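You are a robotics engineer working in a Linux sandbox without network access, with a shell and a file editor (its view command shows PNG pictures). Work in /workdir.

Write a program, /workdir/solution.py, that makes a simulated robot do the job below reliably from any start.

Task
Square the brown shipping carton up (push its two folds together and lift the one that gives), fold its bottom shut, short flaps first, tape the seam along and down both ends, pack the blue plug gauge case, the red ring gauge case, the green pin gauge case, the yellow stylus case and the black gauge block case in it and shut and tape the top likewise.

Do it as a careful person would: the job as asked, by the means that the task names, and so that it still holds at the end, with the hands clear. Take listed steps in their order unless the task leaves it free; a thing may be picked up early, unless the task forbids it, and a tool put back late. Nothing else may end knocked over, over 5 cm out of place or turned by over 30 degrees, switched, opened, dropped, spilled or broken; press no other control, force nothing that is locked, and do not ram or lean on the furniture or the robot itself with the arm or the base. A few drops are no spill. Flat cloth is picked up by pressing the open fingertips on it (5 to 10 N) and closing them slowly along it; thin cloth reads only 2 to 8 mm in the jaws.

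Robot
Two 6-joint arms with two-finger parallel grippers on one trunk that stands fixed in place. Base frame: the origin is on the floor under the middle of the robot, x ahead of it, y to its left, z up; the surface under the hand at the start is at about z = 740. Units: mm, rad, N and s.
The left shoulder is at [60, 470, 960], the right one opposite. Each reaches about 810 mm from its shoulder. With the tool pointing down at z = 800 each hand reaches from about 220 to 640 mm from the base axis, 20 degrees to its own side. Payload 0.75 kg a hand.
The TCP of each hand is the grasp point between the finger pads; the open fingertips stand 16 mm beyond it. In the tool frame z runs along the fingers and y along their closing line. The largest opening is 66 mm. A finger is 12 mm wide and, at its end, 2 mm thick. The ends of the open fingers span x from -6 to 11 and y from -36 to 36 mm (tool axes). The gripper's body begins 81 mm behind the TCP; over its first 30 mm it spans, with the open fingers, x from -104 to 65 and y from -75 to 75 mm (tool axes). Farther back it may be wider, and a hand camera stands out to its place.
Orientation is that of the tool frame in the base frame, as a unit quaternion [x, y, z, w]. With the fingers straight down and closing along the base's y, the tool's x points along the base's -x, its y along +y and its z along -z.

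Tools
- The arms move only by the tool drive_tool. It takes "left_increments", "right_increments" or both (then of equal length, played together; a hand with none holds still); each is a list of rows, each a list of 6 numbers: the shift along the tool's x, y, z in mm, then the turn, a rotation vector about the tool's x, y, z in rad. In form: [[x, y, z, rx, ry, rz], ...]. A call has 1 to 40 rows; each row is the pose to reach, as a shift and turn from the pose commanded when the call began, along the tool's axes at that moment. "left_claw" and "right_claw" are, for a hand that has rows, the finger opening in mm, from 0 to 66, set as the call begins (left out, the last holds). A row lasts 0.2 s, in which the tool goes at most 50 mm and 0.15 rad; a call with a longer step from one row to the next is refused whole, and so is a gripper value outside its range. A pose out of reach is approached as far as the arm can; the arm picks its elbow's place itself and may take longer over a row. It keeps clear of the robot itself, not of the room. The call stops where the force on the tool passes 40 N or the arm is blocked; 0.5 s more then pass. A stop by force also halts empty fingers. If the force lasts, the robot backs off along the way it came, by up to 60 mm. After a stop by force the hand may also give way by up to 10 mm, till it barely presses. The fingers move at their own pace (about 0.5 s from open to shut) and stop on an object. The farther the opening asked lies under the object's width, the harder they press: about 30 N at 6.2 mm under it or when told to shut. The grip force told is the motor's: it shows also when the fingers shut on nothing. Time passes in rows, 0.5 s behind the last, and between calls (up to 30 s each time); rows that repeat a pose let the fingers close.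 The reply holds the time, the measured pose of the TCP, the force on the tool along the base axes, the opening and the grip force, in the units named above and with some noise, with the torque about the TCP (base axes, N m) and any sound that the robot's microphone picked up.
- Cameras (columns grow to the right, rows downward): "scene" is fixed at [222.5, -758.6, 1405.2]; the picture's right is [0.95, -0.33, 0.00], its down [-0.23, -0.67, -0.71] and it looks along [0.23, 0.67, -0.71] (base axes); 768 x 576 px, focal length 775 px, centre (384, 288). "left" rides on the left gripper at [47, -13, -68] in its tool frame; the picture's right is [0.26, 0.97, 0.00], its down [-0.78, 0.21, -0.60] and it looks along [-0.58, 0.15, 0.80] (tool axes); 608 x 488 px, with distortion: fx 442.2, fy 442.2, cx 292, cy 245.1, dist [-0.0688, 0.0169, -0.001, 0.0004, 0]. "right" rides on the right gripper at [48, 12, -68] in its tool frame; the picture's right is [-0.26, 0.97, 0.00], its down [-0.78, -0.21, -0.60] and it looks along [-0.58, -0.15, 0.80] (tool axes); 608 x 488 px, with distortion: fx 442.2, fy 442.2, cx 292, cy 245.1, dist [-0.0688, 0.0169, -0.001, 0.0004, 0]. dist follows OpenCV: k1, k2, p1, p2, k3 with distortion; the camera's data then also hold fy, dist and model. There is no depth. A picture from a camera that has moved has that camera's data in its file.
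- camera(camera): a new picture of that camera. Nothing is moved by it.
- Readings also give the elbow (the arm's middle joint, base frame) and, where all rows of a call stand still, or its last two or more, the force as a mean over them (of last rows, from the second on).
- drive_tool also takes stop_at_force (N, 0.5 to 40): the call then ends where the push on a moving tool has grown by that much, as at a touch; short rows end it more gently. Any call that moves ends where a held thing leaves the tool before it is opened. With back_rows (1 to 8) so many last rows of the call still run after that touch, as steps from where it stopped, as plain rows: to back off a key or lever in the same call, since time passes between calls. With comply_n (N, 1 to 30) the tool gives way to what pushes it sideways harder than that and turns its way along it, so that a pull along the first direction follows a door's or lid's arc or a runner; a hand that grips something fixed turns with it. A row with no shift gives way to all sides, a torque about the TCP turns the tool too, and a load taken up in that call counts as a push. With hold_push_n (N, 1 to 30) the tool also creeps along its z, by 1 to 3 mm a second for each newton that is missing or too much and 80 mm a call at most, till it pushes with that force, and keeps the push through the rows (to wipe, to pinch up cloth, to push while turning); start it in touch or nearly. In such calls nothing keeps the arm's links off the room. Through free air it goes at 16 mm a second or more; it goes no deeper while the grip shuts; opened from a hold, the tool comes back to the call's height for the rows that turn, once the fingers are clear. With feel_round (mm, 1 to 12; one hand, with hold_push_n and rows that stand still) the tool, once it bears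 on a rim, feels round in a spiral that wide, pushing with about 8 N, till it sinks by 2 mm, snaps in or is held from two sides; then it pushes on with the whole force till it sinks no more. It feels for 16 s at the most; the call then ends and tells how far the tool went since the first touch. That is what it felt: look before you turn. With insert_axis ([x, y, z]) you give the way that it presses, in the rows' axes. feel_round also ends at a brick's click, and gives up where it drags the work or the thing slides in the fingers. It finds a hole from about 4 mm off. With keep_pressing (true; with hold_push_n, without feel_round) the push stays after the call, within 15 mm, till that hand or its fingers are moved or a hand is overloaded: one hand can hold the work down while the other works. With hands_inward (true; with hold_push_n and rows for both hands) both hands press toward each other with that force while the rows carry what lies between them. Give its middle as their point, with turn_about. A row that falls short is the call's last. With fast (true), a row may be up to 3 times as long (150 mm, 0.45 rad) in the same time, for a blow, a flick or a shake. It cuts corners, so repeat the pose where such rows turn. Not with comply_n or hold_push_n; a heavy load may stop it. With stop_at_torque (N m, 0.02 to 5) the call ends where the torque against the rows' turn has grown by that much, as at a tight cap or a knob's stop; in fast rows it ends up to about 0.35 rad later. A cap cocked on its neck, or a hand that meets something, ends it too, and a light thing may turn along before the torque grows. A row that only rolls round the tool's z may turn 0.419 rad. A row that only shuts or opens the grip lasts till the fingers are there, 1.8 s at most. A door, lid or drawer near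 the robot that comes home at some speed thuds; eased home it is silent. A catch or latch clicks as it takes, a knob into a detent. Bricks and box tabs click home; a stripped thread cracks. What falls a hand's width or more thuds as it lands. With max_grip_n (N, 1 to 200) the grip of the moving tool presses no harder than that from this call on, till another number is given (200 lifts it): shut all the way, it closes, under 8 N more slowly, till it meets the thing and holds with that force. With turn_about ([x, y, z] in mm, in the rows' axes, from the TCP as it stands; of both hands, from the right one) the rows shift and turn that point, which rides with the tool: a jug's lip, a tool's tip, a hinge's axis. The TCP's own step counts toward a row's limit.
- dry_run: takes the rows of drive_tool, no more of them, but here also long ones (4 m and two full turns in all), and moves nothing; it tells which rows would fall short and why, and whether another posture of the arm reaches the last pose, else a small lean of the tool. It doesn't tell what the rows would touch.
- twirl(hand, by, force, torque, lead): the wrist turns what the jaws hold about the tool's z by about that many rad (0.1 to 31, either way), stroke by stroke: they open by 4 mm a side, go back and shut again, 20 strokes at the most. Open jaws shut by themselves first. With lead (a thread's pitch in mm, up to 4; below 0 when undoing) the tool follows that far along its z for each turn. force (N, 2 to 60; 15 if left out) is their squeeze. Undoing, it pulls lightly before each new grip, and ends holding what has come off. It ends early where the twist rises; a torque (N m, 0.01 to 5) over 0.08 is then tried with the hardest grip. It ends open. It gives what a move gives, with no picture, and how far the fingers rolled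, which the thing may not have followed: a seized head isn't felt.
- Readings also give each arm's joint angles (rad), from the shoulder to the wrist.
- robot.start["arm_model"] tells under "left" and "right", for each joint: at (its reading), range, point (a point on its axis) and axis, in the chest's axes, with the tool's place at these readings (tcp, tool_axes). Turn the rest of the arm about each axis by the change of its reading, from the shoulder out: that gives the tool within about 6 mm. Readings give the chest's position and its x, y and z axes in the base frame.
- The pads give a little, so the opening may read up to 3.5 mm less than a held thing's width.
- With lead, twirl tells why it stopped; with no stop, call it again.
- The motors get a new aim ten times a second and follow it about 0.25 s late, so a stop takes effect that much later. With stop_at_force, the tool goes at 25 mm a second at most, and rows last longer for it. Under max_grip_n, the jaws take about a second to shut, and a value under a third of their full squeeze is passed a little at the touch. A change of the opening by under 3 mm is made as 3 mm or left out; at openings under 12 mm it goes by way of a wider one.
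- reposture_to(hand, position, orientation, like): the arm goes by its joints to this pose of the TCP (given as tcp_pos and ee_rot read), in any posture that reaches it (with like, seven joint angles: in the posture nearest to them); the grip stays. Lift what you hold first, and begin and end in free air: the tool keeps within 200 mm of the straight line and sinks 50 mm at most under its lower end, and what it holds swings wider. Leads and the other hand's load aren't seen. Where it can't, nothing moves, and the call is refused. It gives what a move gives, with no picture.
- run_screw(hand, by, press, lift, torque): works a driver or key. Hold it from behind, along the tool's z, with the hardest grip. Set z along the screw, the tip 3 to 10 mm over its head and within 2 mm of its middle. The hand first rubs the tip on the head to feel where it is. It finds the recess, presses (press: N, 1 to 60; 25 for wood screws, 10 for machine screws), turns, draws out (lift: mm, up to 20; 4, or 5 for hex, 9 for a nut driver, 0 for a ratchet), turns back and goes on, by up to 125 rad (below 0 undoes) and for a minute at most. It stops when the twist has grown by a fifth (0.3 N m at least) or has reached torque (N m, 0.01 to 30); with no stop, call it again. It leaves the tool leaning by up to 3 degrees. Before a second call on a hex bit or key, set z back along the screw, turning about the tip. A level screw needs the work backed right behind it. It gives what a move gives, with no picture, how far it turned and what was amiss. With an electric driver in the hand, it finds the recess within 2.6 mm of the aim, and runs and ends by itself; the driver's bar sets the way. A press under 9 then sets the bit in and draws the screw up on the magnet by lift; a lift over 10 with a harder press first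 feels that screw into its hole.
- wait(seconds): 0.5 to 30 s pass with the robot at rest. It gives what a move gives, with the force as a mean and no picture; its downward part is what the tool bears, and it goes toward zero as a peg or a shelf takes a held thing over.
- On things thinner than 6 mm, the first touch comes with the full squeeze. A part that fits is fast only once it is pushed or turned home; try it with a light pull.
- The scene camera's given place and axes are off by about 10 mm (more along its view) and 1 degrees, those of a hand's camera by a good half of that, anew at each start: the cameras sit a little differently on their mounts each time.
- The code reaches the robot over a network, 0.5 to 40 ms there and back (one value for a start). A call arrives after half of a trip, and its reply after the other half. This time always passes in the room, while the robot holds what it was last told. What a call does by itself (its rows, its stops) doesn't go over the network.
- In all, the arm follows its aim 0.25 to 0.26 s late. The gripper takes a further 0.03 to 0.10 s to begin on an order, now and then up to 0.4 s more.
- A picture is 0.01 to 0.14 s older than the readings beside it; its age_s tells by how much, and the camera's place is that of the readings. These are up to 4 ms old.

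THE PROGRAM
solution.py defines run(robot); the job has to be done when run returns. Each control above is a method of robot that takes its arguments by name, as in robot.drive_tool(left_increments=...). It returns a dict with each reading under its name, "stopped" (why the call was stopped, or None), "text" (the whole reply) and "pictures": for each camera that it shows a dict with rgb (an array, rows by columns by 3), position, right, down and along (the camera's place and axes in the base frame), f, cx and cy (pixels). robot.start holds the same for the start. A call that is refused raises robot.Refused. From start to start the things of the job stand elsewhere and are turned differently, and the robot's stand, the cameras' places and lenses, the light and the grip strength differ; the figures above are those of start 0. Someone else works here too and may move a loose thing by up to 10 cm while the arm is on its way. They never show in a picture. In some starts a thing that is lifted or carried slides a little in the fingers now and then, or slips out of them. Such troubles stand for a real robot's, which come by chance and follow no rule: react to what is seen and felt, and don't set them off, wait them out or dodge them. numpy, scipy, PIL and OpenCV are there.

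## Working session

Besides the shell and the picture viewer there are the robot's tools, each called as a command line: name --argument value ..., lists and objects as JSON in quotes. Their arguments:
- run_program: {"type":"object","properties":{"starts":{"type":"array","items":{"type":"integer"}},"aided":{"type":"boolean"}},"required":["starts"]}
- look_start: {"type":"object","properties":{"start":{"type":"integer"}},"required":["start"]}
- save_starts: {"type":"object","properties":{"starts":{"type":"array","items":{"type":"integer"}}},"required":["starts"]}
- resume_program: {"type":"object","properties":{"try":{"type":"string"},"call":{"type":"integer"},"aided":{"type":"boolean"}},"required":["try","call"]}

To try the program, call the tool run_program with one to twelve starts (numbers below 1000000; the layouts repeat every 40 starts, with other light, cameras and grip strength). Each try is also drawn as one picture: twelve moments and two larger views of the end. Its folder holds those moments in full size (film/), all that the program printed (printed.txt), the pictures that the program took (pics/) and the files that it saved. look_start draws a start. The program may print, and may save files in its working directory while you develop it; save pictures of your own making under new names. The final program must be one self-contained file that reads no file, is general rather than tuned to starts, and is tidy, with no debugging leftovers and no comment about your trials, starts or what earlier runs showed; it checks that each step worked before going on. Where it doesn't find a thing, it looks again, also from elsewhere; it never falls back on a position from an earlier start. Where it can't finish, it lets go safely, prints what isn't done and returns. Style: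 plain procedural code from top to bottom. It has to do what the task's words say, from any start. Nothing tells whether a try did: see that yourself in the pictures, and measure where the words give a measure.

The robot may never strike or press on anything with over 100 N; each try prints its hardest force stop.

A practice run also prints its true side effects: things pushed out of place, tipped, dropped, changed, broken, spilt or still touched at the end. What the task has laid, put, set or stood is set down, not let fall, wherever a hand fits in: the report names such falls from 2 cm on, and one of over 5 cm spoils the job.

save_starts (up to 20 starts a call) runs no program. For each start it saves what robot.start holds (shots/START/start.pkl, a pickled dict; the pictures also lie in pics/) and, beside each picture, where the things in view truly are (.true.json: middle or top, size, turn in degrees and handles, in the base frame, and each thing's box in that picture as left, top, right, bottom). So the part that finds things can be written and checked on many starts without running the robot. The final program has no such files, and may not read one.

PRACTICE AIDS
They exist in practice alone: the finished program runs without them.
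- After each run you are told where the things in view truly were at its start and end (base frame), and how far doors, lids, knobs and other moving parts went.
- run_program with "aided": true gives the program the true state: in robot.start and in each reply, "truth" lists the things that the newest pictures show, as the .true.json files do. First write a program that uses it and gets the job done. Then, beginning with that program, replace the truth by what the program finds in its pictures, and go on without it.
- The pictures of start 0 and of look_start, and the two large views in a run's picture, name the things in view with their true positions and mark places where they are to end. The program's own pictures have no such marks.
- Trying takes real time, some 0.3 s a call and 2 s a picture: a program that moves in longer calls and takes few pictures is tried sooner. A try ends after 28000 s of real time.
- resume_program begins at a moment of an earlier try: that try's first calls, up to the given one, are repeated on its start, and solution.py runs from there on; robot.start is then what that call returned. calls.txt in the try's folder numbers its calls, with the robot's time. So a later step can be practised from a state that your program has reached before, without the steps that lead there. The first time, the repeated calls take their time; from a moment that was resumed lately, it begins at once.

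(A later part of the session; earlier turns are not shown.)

```bash
cd /workdir; cat dev/mo.py
```

```text
import numpy as np
from scipy.spatial.transform import Rotation

X, Y, Z = np.eye(3)
rad = np.radians
HANDS = ('left', 'right')
SIDE = {'left': -1.0, 'right': 1.0}
SHOULDER = {'left': np.array([60., 470., 960.]), 'right': np.array([60., -470., 960.])}
UPPER, FORE, WRIST = np.hypot(60, 300), 300., 199.8
BEND = np.arctan2(60, 300)
LIMITS = np.array([[-3.0, 3.0], [-1.77, 1.19], [0.3, 3.05], [-3.0, 3.0], [0.2, 2.16], [-3.0, 3.0]])
FLANGE = np.array([[0, 0, 1.], [0, 1, 0], [-1, 0, 0]])
STIFFNESS = np.array([165., 200., 330., 70., 130., 16.])
SAG = np.array([0, 0.0027, 0.0014, 0.007, 0.004, 0])
FRICTION = np.array([0.003, 0.0072, 0.0075, 0.003, 0.004, 0.003])
GEARING = np.array([0.0003, 0.0015, 0.0002, 0.0005, 0.0005, 0])
HAND_BALLS = [[0, -55, -92, 26], [0, 55, -92, 26], [0, 0, -95, 36], [60, -15, -68, 16], [60, 15, -68, 16], [60, 0, -90, 28],
              [-55, 0, -117, 33], [-88, 0, -117, 33], [0, 0, -145, 42], [0, 0, -200, 48]]
S = {}


class Trouble(Exception):
    pass


def unit(v):
    v = np.asarray(v, float)
    return v / np.linalg.norm(v)


def mat(r):
    return Rotation.from_rotvec(r).as_matrix()


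def rot(axis, angle):
    x, y, z = unit(axis)
    K = np.array([[0, -z, y], [z, 0, -x], [-y, x, 0]])
    return np.eye(3) + np.sin(angle) * K + (1 - np.cos(angle)) * K @ K


def rotvec(R):
    return Rotation.from_matrix(R).as_rotvec()


def frame(z, x):
    z = unit(z)
    x = unit(np.asarray(x, float) - np.dot(x, z) * z)
    return np.column_stack([x, np.cross(z, x), z])


def chain(hand, q):
    s, (foot, G) = SIDE[hand], S[hand]['foot']
    A = G @ rot(Z, s * q[0])
    elbow = foot + A @ rot(Y, q[1]) @ [60., 0, 300.]
    B = A @ rot(Y, q[1] + q[2] - np.pi / 2)
    wrist = elbow + B[:, 0] * FORE
    C = B @ rot(X, s * q[3])
    D = C @ rot(Y, q[4])
    R = D @ rot(X, s * q[5]) @ FLANGE
    points = np.array([foot, foot, elbow, wrist, wrist, wrist])
    axes = np.array([s * G[:, 2], A[:, 1], A[:, 1], s * B[:, 0], C[:, 1], s * D[:, 0]])
    return wrist + R[:, 2] * WRIST, R, points, axes


def fk(hand, q):
    return chain(hand, q)[:2]


def ik(hand, p, R):
    s, (foot, G) = SIDE[hand], S[hand]['foot']
    w = (np.asarray(p) - R[:, 2] * WRIST - foot) @ G
    d = min(np.linalg.norm(w), UPPER + FORE - 0.001)
    q1 = np.arctan2(w[1], w[0])
    q2 = np.arctan2(np.hypot(w[0], w[1]), w[2]) - np.arccos((UPPER**2 + d * d - FORE**2) / (2 * UPPER * d)) - BEND
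    q3 = np.pi - np.arccos((UPPER**2 + FORE**2 - d * d) / (2 * UPPER * FORE)) + BEND
    M = (G @ rot(Z, q1) @ rot(Y, q2 + q3 - np.pi / 2)).T @ R @ FLANGE.T
    return np.array([s * q1, q2, q3, s * np.arctan2(M[1, 0], -M[2, 0]), np.arccos(np.clip(M[0, 0], -1, 1)),
                     s * np.arctan2(M[0, 1], M[0, 2])])


def margin(hand, p, R):
    q = ik(hand, p, R) - S[hand]['offset']
    return min((q - LIMITS[:, 0]).min(), (LIMITS[:, 1] - q).min())


def torques(points, axes, at, force):
    return np.sum(np.cross((at - points) / 1000, force) * axes, axis=1)


def weight_torques(hand, q):
    p, R, points, axes = chain(hand, q)
    g = torques(points, axes, points[3] + 100 * R[:, 2], 9.8 * Z)
    g[:3] += torques(points, axes, (points[2] + points[3]) / 2, 7.8 * Z)[:3]
    g[:2] += torques(points, axes, (points[0] + points[2]) / 2, 9.8 * Z)[:2]
    return g


def call(name, **arguments):
    reply = getattr(S['robot'], name)(**arguments)
    S['now'].update(reply)
    S['heard'] += str(reply.get('heard', ''))
    return reply


def width(hand):
    return S['now'][hand + '_gripper_width']


def reading(hand):
    return np.array(S['now'][hand + '_tcp_pos'], float), Rotation.from_quat(S['now'][hand + '_ee_rot']).as_matrix()


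def joints(hand):
    (p, R), (foot, G) = reading(hand), S[hand]['foot']
    return ik(hand, foot + G @ (p - SHOULDER[hand]), G @ R) + S[hand]['offset']


def pose(hand):
    return fk(hand, joints(hand))


def goal(hand):
    return fk(hand, S[hand]['q'])


def restart(hand):
    """Commands the arm to stay where it is, so that its commanded pose is known again."""
    S[hand].update(q=joints(hand), slip=np.zeros(6), trim=np.zeros(6))
    p, R = S[hand]['sent'] = command(hand, S[hand]['q'], np.zeros(3))
    call('reposture_to', hand=hand, position=p.tolist(), orientation=Rotation.from_matrix(R).as_quat().tolist(),
         like=list(S['now'][hand + '_joint angles']))


def command(hand, q, push):
    """The pose to send so that the soft, rubbing joints come to q while the tool pushes with this force."""
    arm = S[hand]
    arm['slip'] = np.clip(arm['slip'] + (q - arm['q']) / 0.004, -1, 1)
    arm['q'], arm['push'] = q, push
    p, R, points, axes = chain(hand, q)
    load = torques(points, axes, p + R @ arm['tip'], push)
    if arm['load'] is not None:
        load += torques(points, axes, p + R @ arm['load'][1], arm['load'][0] * Z)
    g = weight_torques(hand, q)
    give = load / STIFFNESS + SAG * g + (FRICTION + GEARING * np.abs(g + load)) * arm['slip']
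    (p, R), (foot, G) = fk(hand, q - arm['offset'] + give + arm['trim']), arm['foot']
    return SHOULDER[hand] + (p - foot) @ G, G.T @ R


def play(tracks, **options):
    """tracks: for each hand a list of (joint angles, push), one for each row."""
    poses = {h: [S[h]['sent']] for h in tracks}
    for row in zip(*tracks.values()):
        steps = {h: (*poses[h][-1], *command(h, *aim)) for h, aim in zip(tracks, row)}
        n = int(max(max(np.linalg.norm(p1 - p0) / 48, np.linalg.norm(rotvec(R1 @ R0.T)) / 0.145) for p0, R0, p1, R1 in steps.values())) + 1
        for h, (p0, R0, p1, R1) in steps.items():
            poses[h] += [(p0 + t * (p1 - p0), mat(t * rotvec(R1 @ R0.T)) @ R0) for t in np.arange(1, n + 1) / n]
    for first in range(1, len(poses[h]), 40):
        arguments = dict(options)
        for hand, way in poses.items():
            p0, R0 = way[first - 1]
            arguments[hand + '_increments'] = [np.r_[R0.T @ (p - p0), rotvec(R0.T @ R)].tolist() for p, R in way[first:first + 40]]
            S[hand]['sent'] = way[first:first + 40][-1]
        stopped = call('drive_tool', **arguments)['stopped']
        if stopped:
            for hand in tracks:
                restart(hand)
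            raise Trouble(stopped)


def move(left=None, right=None, speed=25., turn=0.1, hold=0, by_joints=False, **options):
    """Takes the hands through lists of (position, axes) or (position, axes, push)."""
    ways = {h: [(*goal(h), S[h]['push'])] + [(np.asarray(w[0], float), w[1], np.asarray(w[2] if len(w) > 2 else (0, 0, 0), float))
                                             for w in way] for h, way in (('left', left), ('right', right)) if way}
    tracks = {h: [] for h in ways}
    for i in range(len(next(iter(ways.values()))) - 1):
        def between(h, t):
            (p0, R0, f0), (p1, R1, f1) = ways[h][i:i + 2]
            if by_joints:
                return (1 - t) * ik(h, p0, R0) + t * ik(h, p1, R1), f0 + t * (f1 - f0)
            return ik(h, p0 + t * (p1 - p0), mat(t * rotvec(R1 @ R0.T)) @ R0), f0 + t * (f1 - f0)
        need = 0
        for h in ways:
            P = [fk(h, between(h, t)[0]) for t in np.linspace(0, 1, 7)]
            need = max(need, np.linalg.norm(ways[h][i + 1][2] - ways[h][i][2]) / 6,
                       *[6 * max(np.linalg.norm(b[0] - a[0]) / speed, np.linalg.norm(rotvec(b[1] @ a[1].T)) / turn) for a, b in zip(P, P[1:])])
        n = int(need) + 1
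        for h in ways:
            tracks[h] += [between(h, (j + 1) / n) for j in range(n)]
    for h, track in tracks.items():
        Q = np.array([S[h]['q']] + [t[0] for t in track]) - S[h]['offset']
        if np.any(Q[1:] < LIMITS[:, 0] - 0.03) or np.any(Q[1:] > LIMITS[:, 1] + 0.02) or np.abs(np.diff(Q, axis=0)).max() > 1:
            raise Trouble(f'the {h} arm cannot go there {Q.min(0).round(2)} {Q.max(0).round(2)}')
        track += [track[-1]] * hold
    play(tracks, **options)


def settle(*hands, within=1.5):
    for _ in range(3):
        off = [h for h in hands if np.linalg.norm(np.subtract(*[p + R @ S[h]['tip'] for p, R in (pose(h), goal(h))])) > within]
        if not off:
            return
        for h in off:
            miss = S[h]['q'] - joints(h)
            short = miss * S[h]['slip'] > 0
            S[h]['trim'] = S[h]['trim'] + np.clip(miss, -0.02, 0.02) * np.where(short, 1, 0.5)
            S[h]['slip'] = np.where(np.abs(miss) > 0.002, np.sign(miss), S[h]['slip'])
        play({h: [(S[h]['q'], S[h]['push'])] for h in off})


def balls(hand, q, opening=None):
    """Spheres (x, y, z, radius) that wrap the hand, its load and the forearm."""
    p, R, points, _ = chain(hand, q)
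    half = (width(hand) if opening is None else opening) / 2
    local = np.array([[2, s * (half + out), z, r] for s in (-1, 1) for out, z, r in ((2, 8, 9), (8, -20, 17), (12, -50, 22))]
                     + HAND_BALLS + S[hand]['held'], float)
    forearm = [np.r_[points[3] + t * (points[2] - points[3]), 45] for t in (0.25, 0.5, 0.75, 1)]
    return np.vstack([np.c_[p + local[:, :3] @ R.T, local[:, 3]], forearm])


def distances(points, skip=()):
    """From each point to each of the boxes that wrap the known things."""
    boxes = [box for name, boxes in S['things'].items() if name not in skip for box in boxes]
    centres, axes, halves = (np.array(column) for column in zip(*boxes))
    d = np.abs(np.einsum('nbi,bij->nbj', points[:, None] - centres, axes)) - halves
    return np.linalg.norm(np.maximum(d, 0), axis=2) + np.minimum(d.max(axis=2), 0)


def gaps(hand, q, other):
    B = balls(hand, q)
    return np.hstack([np.linalg.norm(B[:, None, :3] - other[:, :3], axis=2) - other[:, 3], distances(B[:, :3])]) - B[:, 3:]


def room(ways, opening=66, skip=('carton', 'table')):
    """Yields how many mm the arms have to spare along these ways; 0.01 rad to a joint's limit counts as 1 mm."""
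    poses = [(hand, *pose[:2]) for hand, way in ways.items() for pose in way]
    for hand, p, R in poses:
        yield 100 * margin(hand, p, R)
    for hand, p, R in poses:
        B = balls(hand, ik(hand, p, R), opening)
        yield (distances(B[:, :3], skip) - B[:, 3:]).min()


def choose(options, rooms, enough=15):
    """Of (cost, option) pairs the option that is best by its least room minus its cost."""
    best, chosen = -np.inf, None
    for cost, option in sorted(options, key=lambda pair: pair[0]):
        least = enough
        if least - cost <= best:
            break
        for spare in rooms(option):
            least = min(least, spare)
            if least < 0 or least - cost <= best:
                break
        else:
            best, chosen = least - cost, option
    return chosen


def travel(hand, to, **options):
    """Takes one hand to a pose round everything that is known to stand in the way."""
    name = HANDS[hand == 'left']
    other = balls(name, S[name]['q'])
    first, last = S[hand]['q'], ik(hand, *to[:2])
    need = np.minimum(np.minimum(gaps(hand, first, other), gaps(hand, last, other)) - 4, 25)

    def length(a, b):
        return np.abs((b - a) * [450, 450, 350, 120, 220, 90]).sum()

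    def free(a, b):
        steps = np.linspace(0, 1, int(length(a, b) / 30) + 3)[1:]
        return all((gaps(hand, a + t * (b - a), other) >= need).all() for t in steps[np.argsort(np.abs(steps - 0.5))])

    rng = np.random.default_rng(0)
    nodes, ways = [first], [[]]
    ends, backs = [last], [[last]]
    way = [last] if free(first, last) else None
    for spread in np.repeat([0.15, 0.3, 0.5, 0.8], 4):
        if way:
            break
        tries = first + rng.uniform(-0.1, 1.1, (25, 1)) * (last - first) + rng.normal(size=(25, 6)) * spread - [0, spread / 2, 0, 0, 0, 0]
        for q in sorted(np.clip(tries, LIMITS[:, 0] + 0.05, LIMITS[:, 1] - 0.05), key=lambda q: length(first, q) + length(q, last)):
            if (gaps(hand, q, other) < need).any():
                continue
            i, j = (next((k for k in np.argsort([length(n, q) for n in tree])[:3] if free(tree[k], q)), None) for tree in (nodes, ends))
            if i is not None and j is not None:
                way = ways[i] + [q] + backs[j]
                break
            if i is not None:
                nodes.append(q), ways.append(ways[i] + [q])
            if j is not None:
                ends.append(q), backs.append([q] + backs[j])
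    if not way:
        raise Trouble(f'no free way for the {hand} arm')
    move(**{hand: [fk(hand, q) for q in way]}, by_joints=True, **{'speed': 40, 'turn': 0.14, **options})


def trust(hand, errors):
    """Takes on the errors of the joint readings (6), of the camera's mount (3 + 3) and of the arm's foot (3 + 2)."""
    S[hand].update(offset=errors[:6], mount=(errors[6:9], mat(errors[9:12])), foot=(SHOULDER[hand] + errors[12:15], mat([*errors[15:], 0])))


def begin(robot):
    S.update(robot=robot, now=dict(robot.start), things={}, heard='')
    for hand in HANDS:
        S[hand] = dict(tip=np.array([2., 0, 16]), load=None, held=[])
        trust(hand, np.zeros(17))
```

```bash
cd /workdir; cat dev/see.py
```

```text
import cv2
from scipy.ndimage import map_coordinates
from scipy.optimize import least_squares
from scipy.sparse import coo_matrix
from scipy.sparse.csgraph import connected_components
from mo import *

TABLE = 740.
LEVELS = np.array([TABLE, TABLE + 12.8])
HEIGHTS = dict(side=TABLE + 83.5, flaps=TABLE + 131, bottom=TABLE + 52.3)
CASES = dict(blue=(90, 36, 28), red=(48, 48, 30), green=(52, 48, 32), yellow=(75, 36, 26), black=(50, 40, 28))
ANY = (-180, 180)
COLOURS = dict(brown=((38, 72), (0.19, 9), (0.15, 9)), red=((-25, 22), (0.25, 9), (0.15, 9)), yellow=((69, 105), (0.25, 9), (0.2, 9)),
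               green=((120, 180), (0.15, 9), (0.12, 9)), blue=((-150, -105), (0.22, 9), (0.15, 9)), black=(ANY, (0, 0.15), (0.62, 9)),
               grey=(ANY, (0, 0.25), (0.2, 0.68)), white=(ANY, (0, 0.12), (0.7, 9)))


def snap(hand):
    picture = call('camera', camera=hand)['pictures'][hand]
    p, R = reading(hand)
    axes = Rotation.from_matrix(np.column_stack([picture['right'], picture['down'], picture['along']])).as_matrix()
    return aim(dict(hand=hand, rgb=picture['rgb'], q=joints(hand) - S[hand]['offset'], mount=(R.T @ (picture['position'] - p), R.T @ axes),
                    focal=np.array([picture['f'], picture['fy']]), centre=np.array([picture['cx'], picture['cy']]), dist=picture['dist']))


def aim(view):
    arm = S[view['hand']]
    p, R = fk(view['hand'], view['q'] + arm['offset'])
    view['eye'], view['axes'] = p + R @ (view['mount'][0] + arm['mount'][0]), R @ view['mount'][1] @ arm['mount'][1]
    return view


def project(view, points):
    c = (np.asarray(points) - view['eye']) @ view['axes']
    n = c[..., :2] / np.maximum(c[..., 2:], 1)
    r = np.minimum((n * n).sum(axis=-1, keepdims=True), 2)
    k1, k2, p1, p2, _ = view['dist']
    return (n * (1 + r * (k1 + r * k2) + 2 * (n @ [p2, p1])[..., None]) + r * [p2, p1]) * view['focal'] + view['centre']


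def sample(view, image, points):
    pixels = project(view, points).astype(np.float32)
    return cv2.remap(image, pixels[..., 0], pixels[..., 1], cv2.INTER_LINEAR)


def grid(low, high, step, z):
    x, y = np.meshgrid(np.arange(low[0], high[0], step), np.arange(low[1], high[1], step), indexing='ij')
    return np.dstack([x, y, np.full_like(x, z)])


def features(view):
    """Distinct spots of a picture as seen from above: their places on the table, rays in the camera's axes, and looks."""
    middle = view['eye'] + view['axes'][:, 2] * (TABLE - view['eye'][2]) / view['axes'][2, 2]
    points = grid(middle - 350, middle + 350, 0.7, TABLE + 5)
    grey = cv2.GaussianBlur(cv2.cvtColor(view['rgb'], cv2.COLOR_RGB2GRAY), (0, 0), 0.6)
    inside = cv2.erode(sample(view, S[view['hand']]['clear'], points), np.ones((9, 9)))
    spots, looks = cv2.SIFT_create(1500, contrastThreshold=0.012).detectAndCompute(sample(view, grey, points), inside)
    places = points[0, 0] + np.array([[s.pt[1], s.pt[0], 0] for s in spots]) * 0.7
    rays = (places - view['eye']) @ view['axes']
    return places, rays / np.linalg.norm(rays, axis=1, keepdims=True), looks


def matches(views):
    """For all spots their view and ray; the pairs of spots that look alike; and which pairs lie in one plane."""
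    found = [features(v) for v in views]
    first = np.cumsum([0] + [len(f[0]) for f in found])
    pairs, flat = [], []
    for i, (places, _, looks) in enumerate(found):
        for j in range(i):
            alike = np.array([(a.queryIdx, a.trainIdx) for a, b in cv2.BFMatcher().knnMatch(looks, found[j][2], k=2)
                              if a.distance < 0.78 * b.distance and np.linalg.norm(places[a.queryIdx] - found[j][0][a.trainIdx]) < 160])
            if len(alike) >= 12:
                good = cv2.findHomography(places[alike[:, 0], :2], found[j][0][alike[:, 1], :2], cv2.RANSAC, 4.0)[1].ravel() > 0
                pairs += list(alike + first[[i, j]])
                flat += list(good & (good.sum() >= 10))
    return np.repeat(np.arange(len(views)), np.diff(first)), np.vstack([f[1] for f in found]), np.array(pairs), np.array(flat)


def triangulate(views, seen, rays, spot):
    """The points that the rays meet in, and by how many pixels each ray misses its point."""
    eyes = np.array([v['eye'] for v in views])[seen]
    rays = np.einsum('nij,nj->ni', np.array([v['axes'] for v in views])[seen], rays)
    across = np.eye(3) - rays[:, :, None] * rays[:, None]
    gather = coo_matrix((np.ones(len(spot)), (spot, np.arange(len(spot))))).tocsr()
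    points = np.linalg.solve((gather @ across.reshape(-1, 9)).reshape(-1, 3, 3) + 1e-9 * np.eye(3),
                             (gather @ np.einsum('nij,nj->ni', across, eyes))[..., None])[..., 0]
    d = points[spot] - eyes
    return points, np.cross(rays, d) / np.linalg.norm(d, axis=1, keepdims=True) * views[0]['focal'][0]


def calibrate(views):
    """Finds the errors of both arms that make all views agree. Returns the points that the views share."""
    spread = np.array([0.04] * 6 + [6.] * 3 + [0.01] * 3 + [3.] * 3 + [0.006] * 2)
    seen, rays, pairs, good = matches(views)
    x = np.zeros(34)

    def meet(x, sightings):
        for hand, errors in zip(HANDS, x.reshape(2, 17) * spread):
            trust(hand, errors)
        return triangulate([aim(v) for v in views], *sightings)

    def misses(x):
        points, miss = meet(x, sightings)
        return np.r_[(miss * weight[spot, None]).ravel(), (points[:, 2] - level) * pull, x * 0.7]

    for scales in ((30, 10, 4, 2), (2, 1.2, 1, 1)):
        spot = connected_components(coo_matrix((np.ones(good.sum()), pairs[good].T), shape=(len(seen),) * 2))[1]
        keep = np.bincount(spot)[spot] >= 3
        spot = np.unique(spot[keep], return_inverse=True)[1]
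        sightings = seen[keep], rays[keep], spot
        for scale in scales:
            points, miss = meet(x, sightings)
            worst = np.zeros(len(points))
            np.maximum.at(worst, spot, np.linalg.norm(miss, axis=1))
            weight = 1 / np.sqrt(1 + (worst / scale) ** 4)
            off = points[:, 2, None] - LEVELS
            off -= max(np.arange(-7, 7, 0.25), key=lambda dz: weight @ np.exp(-((off - dz) / 1.5) ** 2).sum(axis=1))
            level = LEVELS[np.abs(off).argmin(axis=1)]
            pull = 0.25 * weight * (np.abs(off).min(axis=1) < 1.8) * (scale < 2)
            x = least_squares(misses, x, max_nfev=3).x
        miss = meet(x, (seen[pairs].ravel(), rays[pairs].reshape(-1, 3), np.repeat(np.arange(len(pairs)), 2)))[1]
        good = np.linalg.norm(miss[::2], axis=1) < 0.9
    if np.mean(worst < 2) < 0.6:
        raise Trouble('the pictures do not agree with each other')
    S['dbg'] = worst, np.bincount(seen[keep]), x
    return meet(x, sightings)[0][worst < 1.5]


def tints(view):
    """Hue in degrees, colourfulness and lightness of each pixel, with the bare table as white."""
    if 'tints' not in view:
        rgb = cv2.GaussianBlur(view['rgb'].astype(np.float32), (0, 0), 0.9) / S[view['hand']]['white']
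        a, b = np.log((rgb[..., 0] + 8) / (rgb[..., 1] + 8)), np.log((rgb[..., 1] + 8) / (rgb[..., 2] + 8))
        light = rgb.max(axis=2)
        view['tints'] = np.degrees(np.arctan2(b, a)), np.hypot(a, b), light / max(np.percentile(light, 97), 190)
    return view['tints']


def patch(view, colour):
    """Where a picture shows this colour, and where it can be told at all."""
    hue, strength, light = tints(view)
    hues, strengths, lights = COLOURS[colour]
    mask = np.uint8((hue >= hues[0]) & (hue <= hues[1]) & (strength >= strengths[0]) & (strength <= strengths[1]) & (light >= lights[0]) & (light <= lights[1]))
    known = S[view['hand']]['clear'] // 255 if colour in ('black', 'grey', 'white') else np.uint8((light > 0.36) | (mask > 0))
    mask = cv2.morphologyEx(cv2.morphologyEx(mask & known, cv2.MORPH_OPEN, np.ones((2, 2))), cv2.MORPH_CLOSE, np.ones((5, 5)))
    if colour == 'black':
        mask = dark_labels(mask, np.uint8((strength < 0.15) & (light < 0.58)))
    elif colour not in ('brown', 'white'):
        cv2.drawContours(mask, cv2.findContours(mask, cv2.RETR_EXTERNAL, cv2.CHAIN_APPROX_SIMPLE)[0], -1, 1, -1)
    return mask, cv2.erode(cv2.morphologyEx(known | mask, cv2.MORPH_OPEN, np.ones((5, 5))), np.ones((7, 7)), borderValue=0)


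def dark_labels(white, dark):
    """The white labels that have a dark, colourless rim: the black case is known by its label."""
    labels = np.zeros_like(white)
    for outline in cv2.findContours(white, cv2.RETR_LIST, cv2.CHAIN_APPROX_SIMPLE)[0]:
        if 100 < cv2.contourArea(outline) < 15000:
            label = cv2.fillConvexPoly(np.zeros_like(white), cv2.convexHull(outline), 1)
            if white[label > 0].mean() > 0.5 and dark[cv2.dilate(label, np.ones((7, 7))) > cv2.dilate(label, np.ones((3, 3)))].mean() > 0.85:
                labels |= label
    return labels


def overview(views, colour, points):
    """For points in the room, the share of the views in which they have this colour."""
    votes = sum(sample(v, np.float32(np.dstack([m * k, k])), points) for v in views for m, k in [patch(v, colour)])
    return votes[..., 0] / np.maximum(votes[..., 1], 0.9)


def block(centre, axes, half):
    corners = np.array([[-1, -1], [1, -1], [1, 1], [-1, 1], ])
    return [centre + (np.insert(corners, k, s, axis=1) * half) @ axes.T for k in range(3) for s in (-1, 1)]


def rims(faces, n=12):
    """Points all round the rim of each face."""
    return np.array([f if len(f) > 4 else (f[:, None] + (np.roll(f, -1, axis=0) - f)[:, None] * np.arange(n)[:, None] / n).reshape(-1, 3) for f in faces])


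def search(share, points, shape, yaws):
    """The place and turn at which a shape, seen from above, covers a colour best and has none of it round about."""
    step = points[1, 0, 0] - points[0, 0, 0]
    best = []
    for yaw in yaws:
        outline = rims(shape([0, 0, yaw]))[..., 1::-1] / step
        n = int(np.abs(outline).max()) + 8
        inside = np.zeros((2 * n + 1, 2 * n + 1), np.float32)
        for face in outline:
            cv2.fillPoly(inside, [np.int32(np.round(face + n))], 1)
        around = cv2.dilate(inside, np.ones((13, 13))) - cv2.dilate(inside, np.ones((3, 3)))
        score = cv2.filter2D(np.float32(share), -1, inside / inside.sum() - around / around.sum(), borderType=cv2.BORDER_CONSTANT)
        best.append((score.max(), *points.reshape(-1, 3)[score.argmax(), :2], yaw))
    return np.array(max(best)[1:]), max(best)[0]


def fit(views, colour, shape, guess, spread):
    """Moves a shape till its outline lies on the outline of a colour. Returns its figures and the share of the outline that agrees."""
    maps = []
    for view in views:
        mask, known = patch(view, colour)
        far = cv2.distanceTransform(1 - (cv2.morphologyEx(mask, cv2.MORPH_GRADIENT, cv2.getStructuringElement(cv2.MORPH_CROSS, (3, 3))) & known), cv2.DIST_L2, 5)
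        maps.append((view, np.minimum(far + 0.5, 200) * (1 - 2. * mask), known))

    def misses(x):
        points = rims(shape(guess + x * spread))
        return np.r_[np.concatenate([map_coordinates(far, project(v, points[on]).T[::-1], order=1, mode='nearest') for (v, far, _), on in zip(maps, chosen)]), x]

    x = np.zeros(len(guess))
    for scale in (25, 10, 4, 1.5, 1.5):
        points, chosen = rims(shape(guess + x * spread)), []
        for view, _, known in maps:
            pixels = np.int32(np.round(project(view, points)))
            drawn = np.zeros_like(known)
            for face in pixels:
                cv2.fillPoly(drawn, [face], 1)
            rim = known & (1 - cv2.erode(drawn, np.ones((3, 3))))
            chosen.append(rim[np.clip(pixels[..., 1], 0, len(rim) - 1), np.clip(pixels[..., 0], 0, rim.shape[1] - 1)] > 0)
        if sum(on.sum() for on in chosen) < 12:
            return guess, 0.
        x = least_squares(misses, x, loss='cauchy', f_scale=scale, diff_step=None, max_nfev=8).x
    return guess + x * spread, np.mean(np.abs(misses(x)[:-len(x)]) < 3)


def level(x, z):
    return np.array([x[0], x[1], z]), rot(Z, x[2])


def carton_faces(middle, axes, shear, upper, lower):
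    """Walls and flaps of the carton. The flaps' angles run near, left, far, right."""
    w, u, v = axes.T
    wall = w * np.sin(shear) - u * np.cos(shear)
    corners = [middle + 80 * a * wall + 115 * b * u for a, b in ((-1, -1), (-1, 1), (1, 1), (1, -1))]
    faces = []
    for i, (t, high) in enumerate(zip((u, wall, -u, -wall), (50.5, 47, 50.5, 47))):
        a, b, out = corners[i], corners[(i + 1) % 4], np.cross(v, t)
        faces.append(np.array([a - 3 * t - high * v, b + 3 * t - high * v, b + 3 * t + high * v, a - 3 * t + high * v]) + 3.5 * out)
        for up, angle in ((v, upper[i]), (-v, lower)):
            flap = 80 * (up * np.cos(angle) - out * np.sin(angle))
            faces.append(np.array([a + t, b - t, b - t + flap, a + t + flap]) + high * up + 1.75 * (out * (1 + np.cos(angle)) + up * np.sin(angle)))
    return faces


def carton_shape(x):
    """x: place, turn, the angle between the walls, and the angles of the four flaps that are being worked on."""
    middle, axes = level(x, HEIGHTS[S['rests on']])
    if S['rests on'] == 'side':
        middle, axes = middle - 80 * (1 - np.sin(x[3])) * Z, axes @ rot(Y, -np.pi / 2)
    return carton_faces(middle, axes, x[3], x[4:], np.pi / 2 * (S['rests on'] == 'bottom'))


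def tray_shape(x):
    return block(*level(x, TABLE + 8), np.array([135, 95, 8]))


def case_shape(colour, floor=TABLE + 4):
    half = np.array(CASES[colour]) / 2
    if colour == 'black':
        return lambda x: block(*level(x, floor + 2 * half[2]), np.array([21, 10.5, 0]))[-1:]
    return lambda x: block(*level(x, floor + half[2]), half)


def gun_faces(origin, axes):
    """The red parts of the tape gun, about the middle of its roll at the height of the handle's middle."""
    a = np.arange(48) * np.pi / 24
    return block(origin + axes @ [-124, -26, 0], axes, np.array([64, 11, 15])) + [origin + np.c_[37 * np.cos(a), 37 * np.sin(a), 27 + 0 * a] @ axes.T]


def gun_shape(x):
    return gun_faces(*level(x, TABLE + 29))


def find(views, colour, shape, z, low, high, yaws=range(-90, 90, 6)):
    """Place and turn of a thing that lies between two corners, or None."""
    points = grid((max(low[0], S['edge'] - 140 * (colour == 'brown')), low[1]), high, 2.5, z)
    guess, score = search(overview(views, colour, points), points, shape, rad(yaws))
    x, agrees = fit(views, colour, shape, guess, np.array([15, 15, 0.2]))
    S['dbg'] = score, agrees
    return x if score > 0.25 and agrees > 0.55 else None
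```

```bash
cd /workdir; cat dev/ways.py; cat solution.py
```

```text
from see import *

PIVOT = np.array([0, 0, 11.5])


def sin(degrees):
    return np.sin(rad(degrees))


def cos(degrees):
    return np.cos(rad(degrees))


def at(place, R, push=(0, 0, 0), point=(2, 0, 16)):
    """The pose that puts a point of the hand, as a rule its tip, at a place."""
    return np.asarray(place, float) - R @ point, R, np.asarray(push, float)


def lean(toward, degrees, x):
    return frame(-Z * cos(degrees) - unit(toward) * sin(degrees), x)


def sides(x):
    """The directions away from the robot and to its left, as a thing is turned."""
    return rot(Z, x[2]).T[:2]


def squaring(x, shift, tilt, angles, off=0, up=0):
    """The hands at the two folds of the carton as it opens to these angles and slides to the right."""
    u, first = sides(x)[1], np.degrees(x[3])
    way = dict(left=[], right=[])
    for angle in angles:
        front = np.r_[x[:2], TABLE + 3.5 + up] + u * (80 * cos(first) - shift * np.clip((angle - first) / 60, 0, 1))
        wall, out = Z * sin(angle) - u * cos(angle), Z * cos(angle) + u * sin(angle)
        squeeze, down, inward = (np.interp(angle, [12, 35, 50, 70, 82, 100, 120], f) * (off == 0) for f in (
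            [20, 8, 4, 3, 3, 2, 2], [6, 6, 0, 0, 0, 0, 0], [0, 0, 4, 8, 16, 16, 9]))
        ride = np.interp(angle, [45, 70], [0, 70])
        way['left'].append(at(front + u * (118 + off) + wall * ride + out * min(ride, 2), lean(u, np.interp(angle, [45, 70], [tilt, 35]), u),
                              -squeeze * u - down * Z, (-5, 0, 13)))
        way['right'].append(at(front - u * (115 + off) + wall * 163, lean(u, np.interp(angle, [20, 80], [0, 27]), -u),
                               squeeze * u - inward * wall, (-8, 0, 6)))
    return way


def tipping(x, to, angles, back=0):
    """The right hand at the upper long flap of the lying carton as it is stood up and carried to another place."""
    way = []
    for angle in angles:
        now = x[:3] + (to - x[:3]) * angle / 90
        w, u = sides(now)
        along = rot(u, rad(20 + angle * 7 / 9)) @ w
        hinge = np.r_[now[:2], TABLE + 130.5 * sin(angle) + 83.5 * cos(angle)] + rot(u, rad(angle)) @ (81.7 * Z - 50.5 * w)
        way.append((hinge - along * (35 + back), frame(along, -u)))
    return dict(right=way)


def short_folding(x, height, angles, radius=48, off=0):
    """The inner fingers of both hands on the short flaps as these are bent in to these angles."""
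    w, u = sides(x)
    way = dict(left=[], right=[])
    for hand, o, back in zip(HANDS, (u, -u), (15, 5)):
        for angle in angles:
            flap, out = Z * cos(angle) - o * sin(angle), o * cos(angle) + Z * sin(angle)
            R = frame(-Z - o * np.tan(rad(np.interp(angle, [0, 90, 160], [25, 20, 12]))) + w * np.tan(rad(back)), -w)
            way[hand].append(at(np.r_[x[:2], height + 47] + o * 116.7 + flap * radius + out * (3 + off) + w * 20, R,
                                point=(6, -34 * np.sign(R[:, 1] @ o), 16)))
    return way


def long_folding(x, height, angles, radius=60, off=0):
    """The shut fingers of both hands on the long flaps as these are bent to these angles."""
    w, u = sides(x)
    return {hand: [at(np.r_[x[:2], height + 50.5] + o * 81.7 + (Z * cos(a) - o * sin(a)) * radius + (o * cos(a) + Z * sin(a)) * (3 + off)
                      + u * 45, R) for a in angles]
            for hand, o, R in (('left', -w, lean(u - w, 45, u - w) @ rot(Z, rad(150))), ('right', w, lean(-u, 30, u)))}


def holding(x, height, whole, ups):
    """The left hand holding the carton: at a corner for a whole strip, else astride the seam."""
    w, u = sides(x)
    top = np.r_[x[:2], height + 52.3]
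    if whole:
        R = lean(u - w, 58, u - w)
        return dict(left=[at(top + 70 * u - 60 * w + up * Z, R @ rot(Z, rad(25)), -16 * Z * (up < 0.5)) for up in ups])
    return dict(left=[at(top + 75 * u + (up + 1.7) * Z, lean(u, 45, -u), -12 * Z * (up < 0.5), (8, 0, 16)) for up in ups])


def gun_pose(roller, ahead, slant, rock, push=(0, 0, 0)):
    """The pose that puts the gun's roller at a place, with its handle slanting ahead and rocked in the fingers by so many degrees."""
    swing, length, side = S['gun']
    along, forward, across = -Z * cos(slant) - ahead * sin(slant), ahead * cos(slant) - Z * sin(slant), np.cross(ahead, Z)
    R = rot(across, -rad(rock)) @ frame(along * cos(swing) - across * sin(swing), across)
    return at(roller - length * along - 33 * forward - side * across, R, push, PIVOT)


def taping(x, height, whole):
    """The right hand's ways for one strip of tape: to its start, along the seam, down the right end, and through the cut."""
    s = -sides(x)[1]
    top = np.r_[x[:2], height + 52.3]
    if whole:
        start = [(-153, 45, 25, 7, 0, 0), (-150, -40, 14, 7, 0, 0)]
        seam = [(-140, -40, 14, -6.5, 0, 0), (-131.5, -40, 14, -6.5, 6, 0), (-131.5, -25, 15, -6.5, 6, -2), (-131.5, -5, 18, -6.5, 6, -2),
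                (-130.5, 6, 20, -6.5, 3, -2), (-123.5, 13, 22, -6.5, 2, -1), (-113.5, 12, 25, -6.5, 2, 3), (-93, 12, 30, -6.5, 2, 6),
                (0, 12, 40, -6.5, 2, 6)]
    else:
        start = [(130, 70, 25, 0, 0, 0), (20, 50, 25, 0, 0, 0)]
        seam = [(20, 30, 25, -6.5, 0, 0), (20, 12, 25, -6.5, 0, 6), (35, 12, 30, -6.5, 2, 6)]
    seam += [(103, 12, 58, -6.5, 2, 6), (118, 12, 58, -6.5, 2, 4)]
    end = [(132, 13, 58, -6.5, 2, 0), (140, 0, 59, -6.5, 0, 0), (138, -18, 60, -6.5, 0, 0), (134, -18, 60, 8, 0, 0), (131.5, -18, 60, 8, -6, 0),
           (131.5, -50, 60, 8, -6, 1)]
    cut = [(131.5, -50, 45, 8, -4, 0), (131.5, -50, 33, 8, -4, 0)]
    away = [(180, -45, 30, 8, 0, 0), (215, 60, 25, 8, 0, 0)]
    return [dict(right=[gun_pose(top + along * s + up * Z, s, slant, rock, forward * s - down * Z)
                        for along, up, slant, rock, forward, down in part]) for part in (start, seam, end, cut, away)]


def rolling(x, to, second, angles, lift=0, squeeze=0, off=0):
    """Both hands on the short walls of the carton as it is given a quarter turn, top toward the robot, and carried to another place."""
    deep, high, away, up = (91.7, 83.5, -8, 48) if second else (83.5, 91.7, 40, 55)
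    way = dict(left=[], right=[])
    for angle in angles:
        now = x[:3] + (to - x[:3]) * angle / 90
        w, u = sides(now)
        grip = np.r_[now[:2], TABLE + lift + deep * sin(angle) + high * cos(angle)] + rot(u, -rad(angle)) @ (away * w + up * Z)
        for hand, o in zip(HANDS, (u, -u)):
            way[hand].append(at(grip + o * (119 + off), rot(u, rad(105 - angle)) @ lean(o, 79, o), -o * squeeze, (3, 0, 16)))
    return way


def gun_lifting(x, heights):
    """The right hand at the handle of the lying gun, and on the arc on which the gun comes to hang."""
    ahead, left = sides(x)
    grip = np.r_[x[:2], TABLE + 39] - 137 * ahead - 26 * left
    return dict(right=[(grip + ahead * np.interp(up, [0, 60, 120, 180], [0, 12, 42, 72]) + up * Z, lean(-ahead, 10, -ahead)) for up in heights])


def note_gun(x):
    centre, axes = level(x, TABLE + 28)
    S['things']['gun'] = [(centre, axes @ rot(Z, a), np.array([48, 27, 28])) for a in rad([0, 60, 120])] + [
        (centre + axes @ [-124, -26, 0], axes, np.array([64, 12, 20])), (centre + axes @ [30, -42, 0], axes, np.array([90, 32, 28]))]


def note_tray(x):
    centre, axes = level(x, TABLE + 8)
    S['things']['tray'] = [(centre + axes @ at, axes, np.array(half)) for at, half in (
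        ([131, 0, 0], [4, 95, 8]), ([-131, 0, 0], [4, 95, 8]), ([0, 91, 0], [135, 4, 8]), ([0, -91, 0], [135, 4, 8]))]


def note_case(colour, x, floor):
    half = np.array(CASES[colour]) / 2
    S['things'][colour] = [(*level(x, floor + half[2]), half)]


def note_room(leaflet):
    S['things'].update(table=[(np.array([500, 0, TABLE - 100]), np.eye(3), np.array([900, 1500, 100]))],
                       stand=[(np.array([0, 0, 783]), np.eye(3), np.array([195, 700, 50]))],
                       leaflet=[(np.array([leaflet + 104, -170, TABLE + 132]), rot(Y, rad(37)), np.array([4, 520, 166]))])


def outline(x, deep, long):
    """Points round the foot of a rectangle with these half sizes."""
    return rims(block(*level(x, TABLE + 8), np.array([deep, long, 0]))[-1:], 40)[0]


def flat_rooms(x, to, shift, tilt):
    """Room for sliding the flat carton to another place and squaring it there."""
    skip = ('carton', 'table', 'stand')
    yield min(to[0] - S['edge'] - 60, to[0] - 198 * abs(np.sin(to[2])) - S['edge'] - 25)
    yield from room(squaring(to, shift, tilt, [70, 138]))
    yield from room(squaring(to, shift, tilt, [2], off=10))
    yield from room(squaring(to, shift, tilt, [20, 45, 90, 110]))
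    first = np.minimum(distances(outline(x, 131, 196), skip).min(axis=0), 5)
    for t in (1, 0.5, 0.25, 0.1):
        yield 12 + 4 * (distances(outline(x + t * (to - x), 131, 196), skip).min(axis=0) - first).min()
    lying = np.r_[to[:2] + (80 - shift) * sides(to)[1][:2], to[2]]
    for back in (0, 80):
        yield from room(tipping(lying, lying, [0], back))


def closing_rooms(x, height):
    """Room for folding and taping the upper end of the carton at this place."""
    yield outline(x, 84, 119)[:, 0].min() - S['edge']
    skip = ('carton', 'table', 'gun')
    for part in taping(x, height, True):
        yield from room(part, 22, skip)
    yield from room(short_folding(x, height, [155, 100, 50, 0]))
    yield from room(long_folding(x, height, [95, 50, 0, -45]), 0)
    yield from room(holding(x, height, False, [0, 60]))
    yield from room(holding(x, height, True, [0, 30]), 0)
    yield distances(outline(x, 84, 119), ('carton', 'table')).min() - 10
    centre, axes = level(x, height)
    hand = balls('right', ik('right', *gun_lifting(S['gun place'], [0])['right'][0]), 66)
    yield (np.linalg.norm(np.maximum(np.abs((hand[:, :3] - centre) @ axes)[:, :2] - [84, 119], 0), axis=1) - hand[:, 3])[:-4].min()
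import sys; sys.path.insert(0,'/workdir/dev')
from aid import *
def run(robot):
    start(robot)
    try: main()
    finally: save()
VIEWS={'left':[[0.35, 0.69, 0.98, 0.8, 1.66, 0.04], [1.1, 0.25, 1.19, -0.12, 2.04, 0.49], [1.44, 0.6, 0.72, -0.91, 1.5, -2.25], [1.33, -0.04, 1.96, -1.12, 0.54, -1.79], [1.17, -0.68, 2.44, -0.67, 1.08, -1.02], [0.17, 0.15, 1.26, 0.65, 2.0, 0.51], [0.15, 0.2, 1.23, 0.78, 1.63, 1.15], [0.31, 0.08, 1.61, 0.51, 1.16, 2.48], [-0.45, -0.98, 2.71, 1.25, 1.34, 1.1]],'right':[[0.4, 0.09, 1.61, 0.08, 1.06, -2.13], [0.79, -0.21, 1.59, -0.27, 1.96, -0.93], [1.53, 0.69, 1.09, -1.16, 1.61, -1.51], [1.3, -0.43, 2.8, -2.13, 0.66, -0.73], [0.94, -0.94, 2.33, -0.4, 1.19, 2.71], [0.35, -0.01, 1.38, 0.59, 1.97, 0.4], [0.71, 0.58, 0.98, 0.09, 1.72, 2.26], [-0.3, -0.32, 1.77, 0.38, 1.8, 0.53], [-0.79, -0.08, 1.55, 0.67, 1.77, 1.46], [-0.82, 0.1, 1.58, 0.51, 1.96, -0.17], [-1.23, -0.39, 2.79, 0.98, 1.58, 0.4]]}
def main():
    S['things']['table']=(np.array([500,0,700.]),np.eye(3),np.array([900,1500,140.]))
    S['things']['card']=(np.array([608,-170,884.]),rot(Y,rad(37)),np.array([5,600,180.]))
    for h in HANDS: travel(h,*fk(h,VIEWS[h][-1]),speed=40,turn=0.14)
    for h in HANDS:
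        for q in VIEWS[h]:
            travel(h,*fk(h,q),speed=40,turn=0.14,hold=1); pic(h)
```

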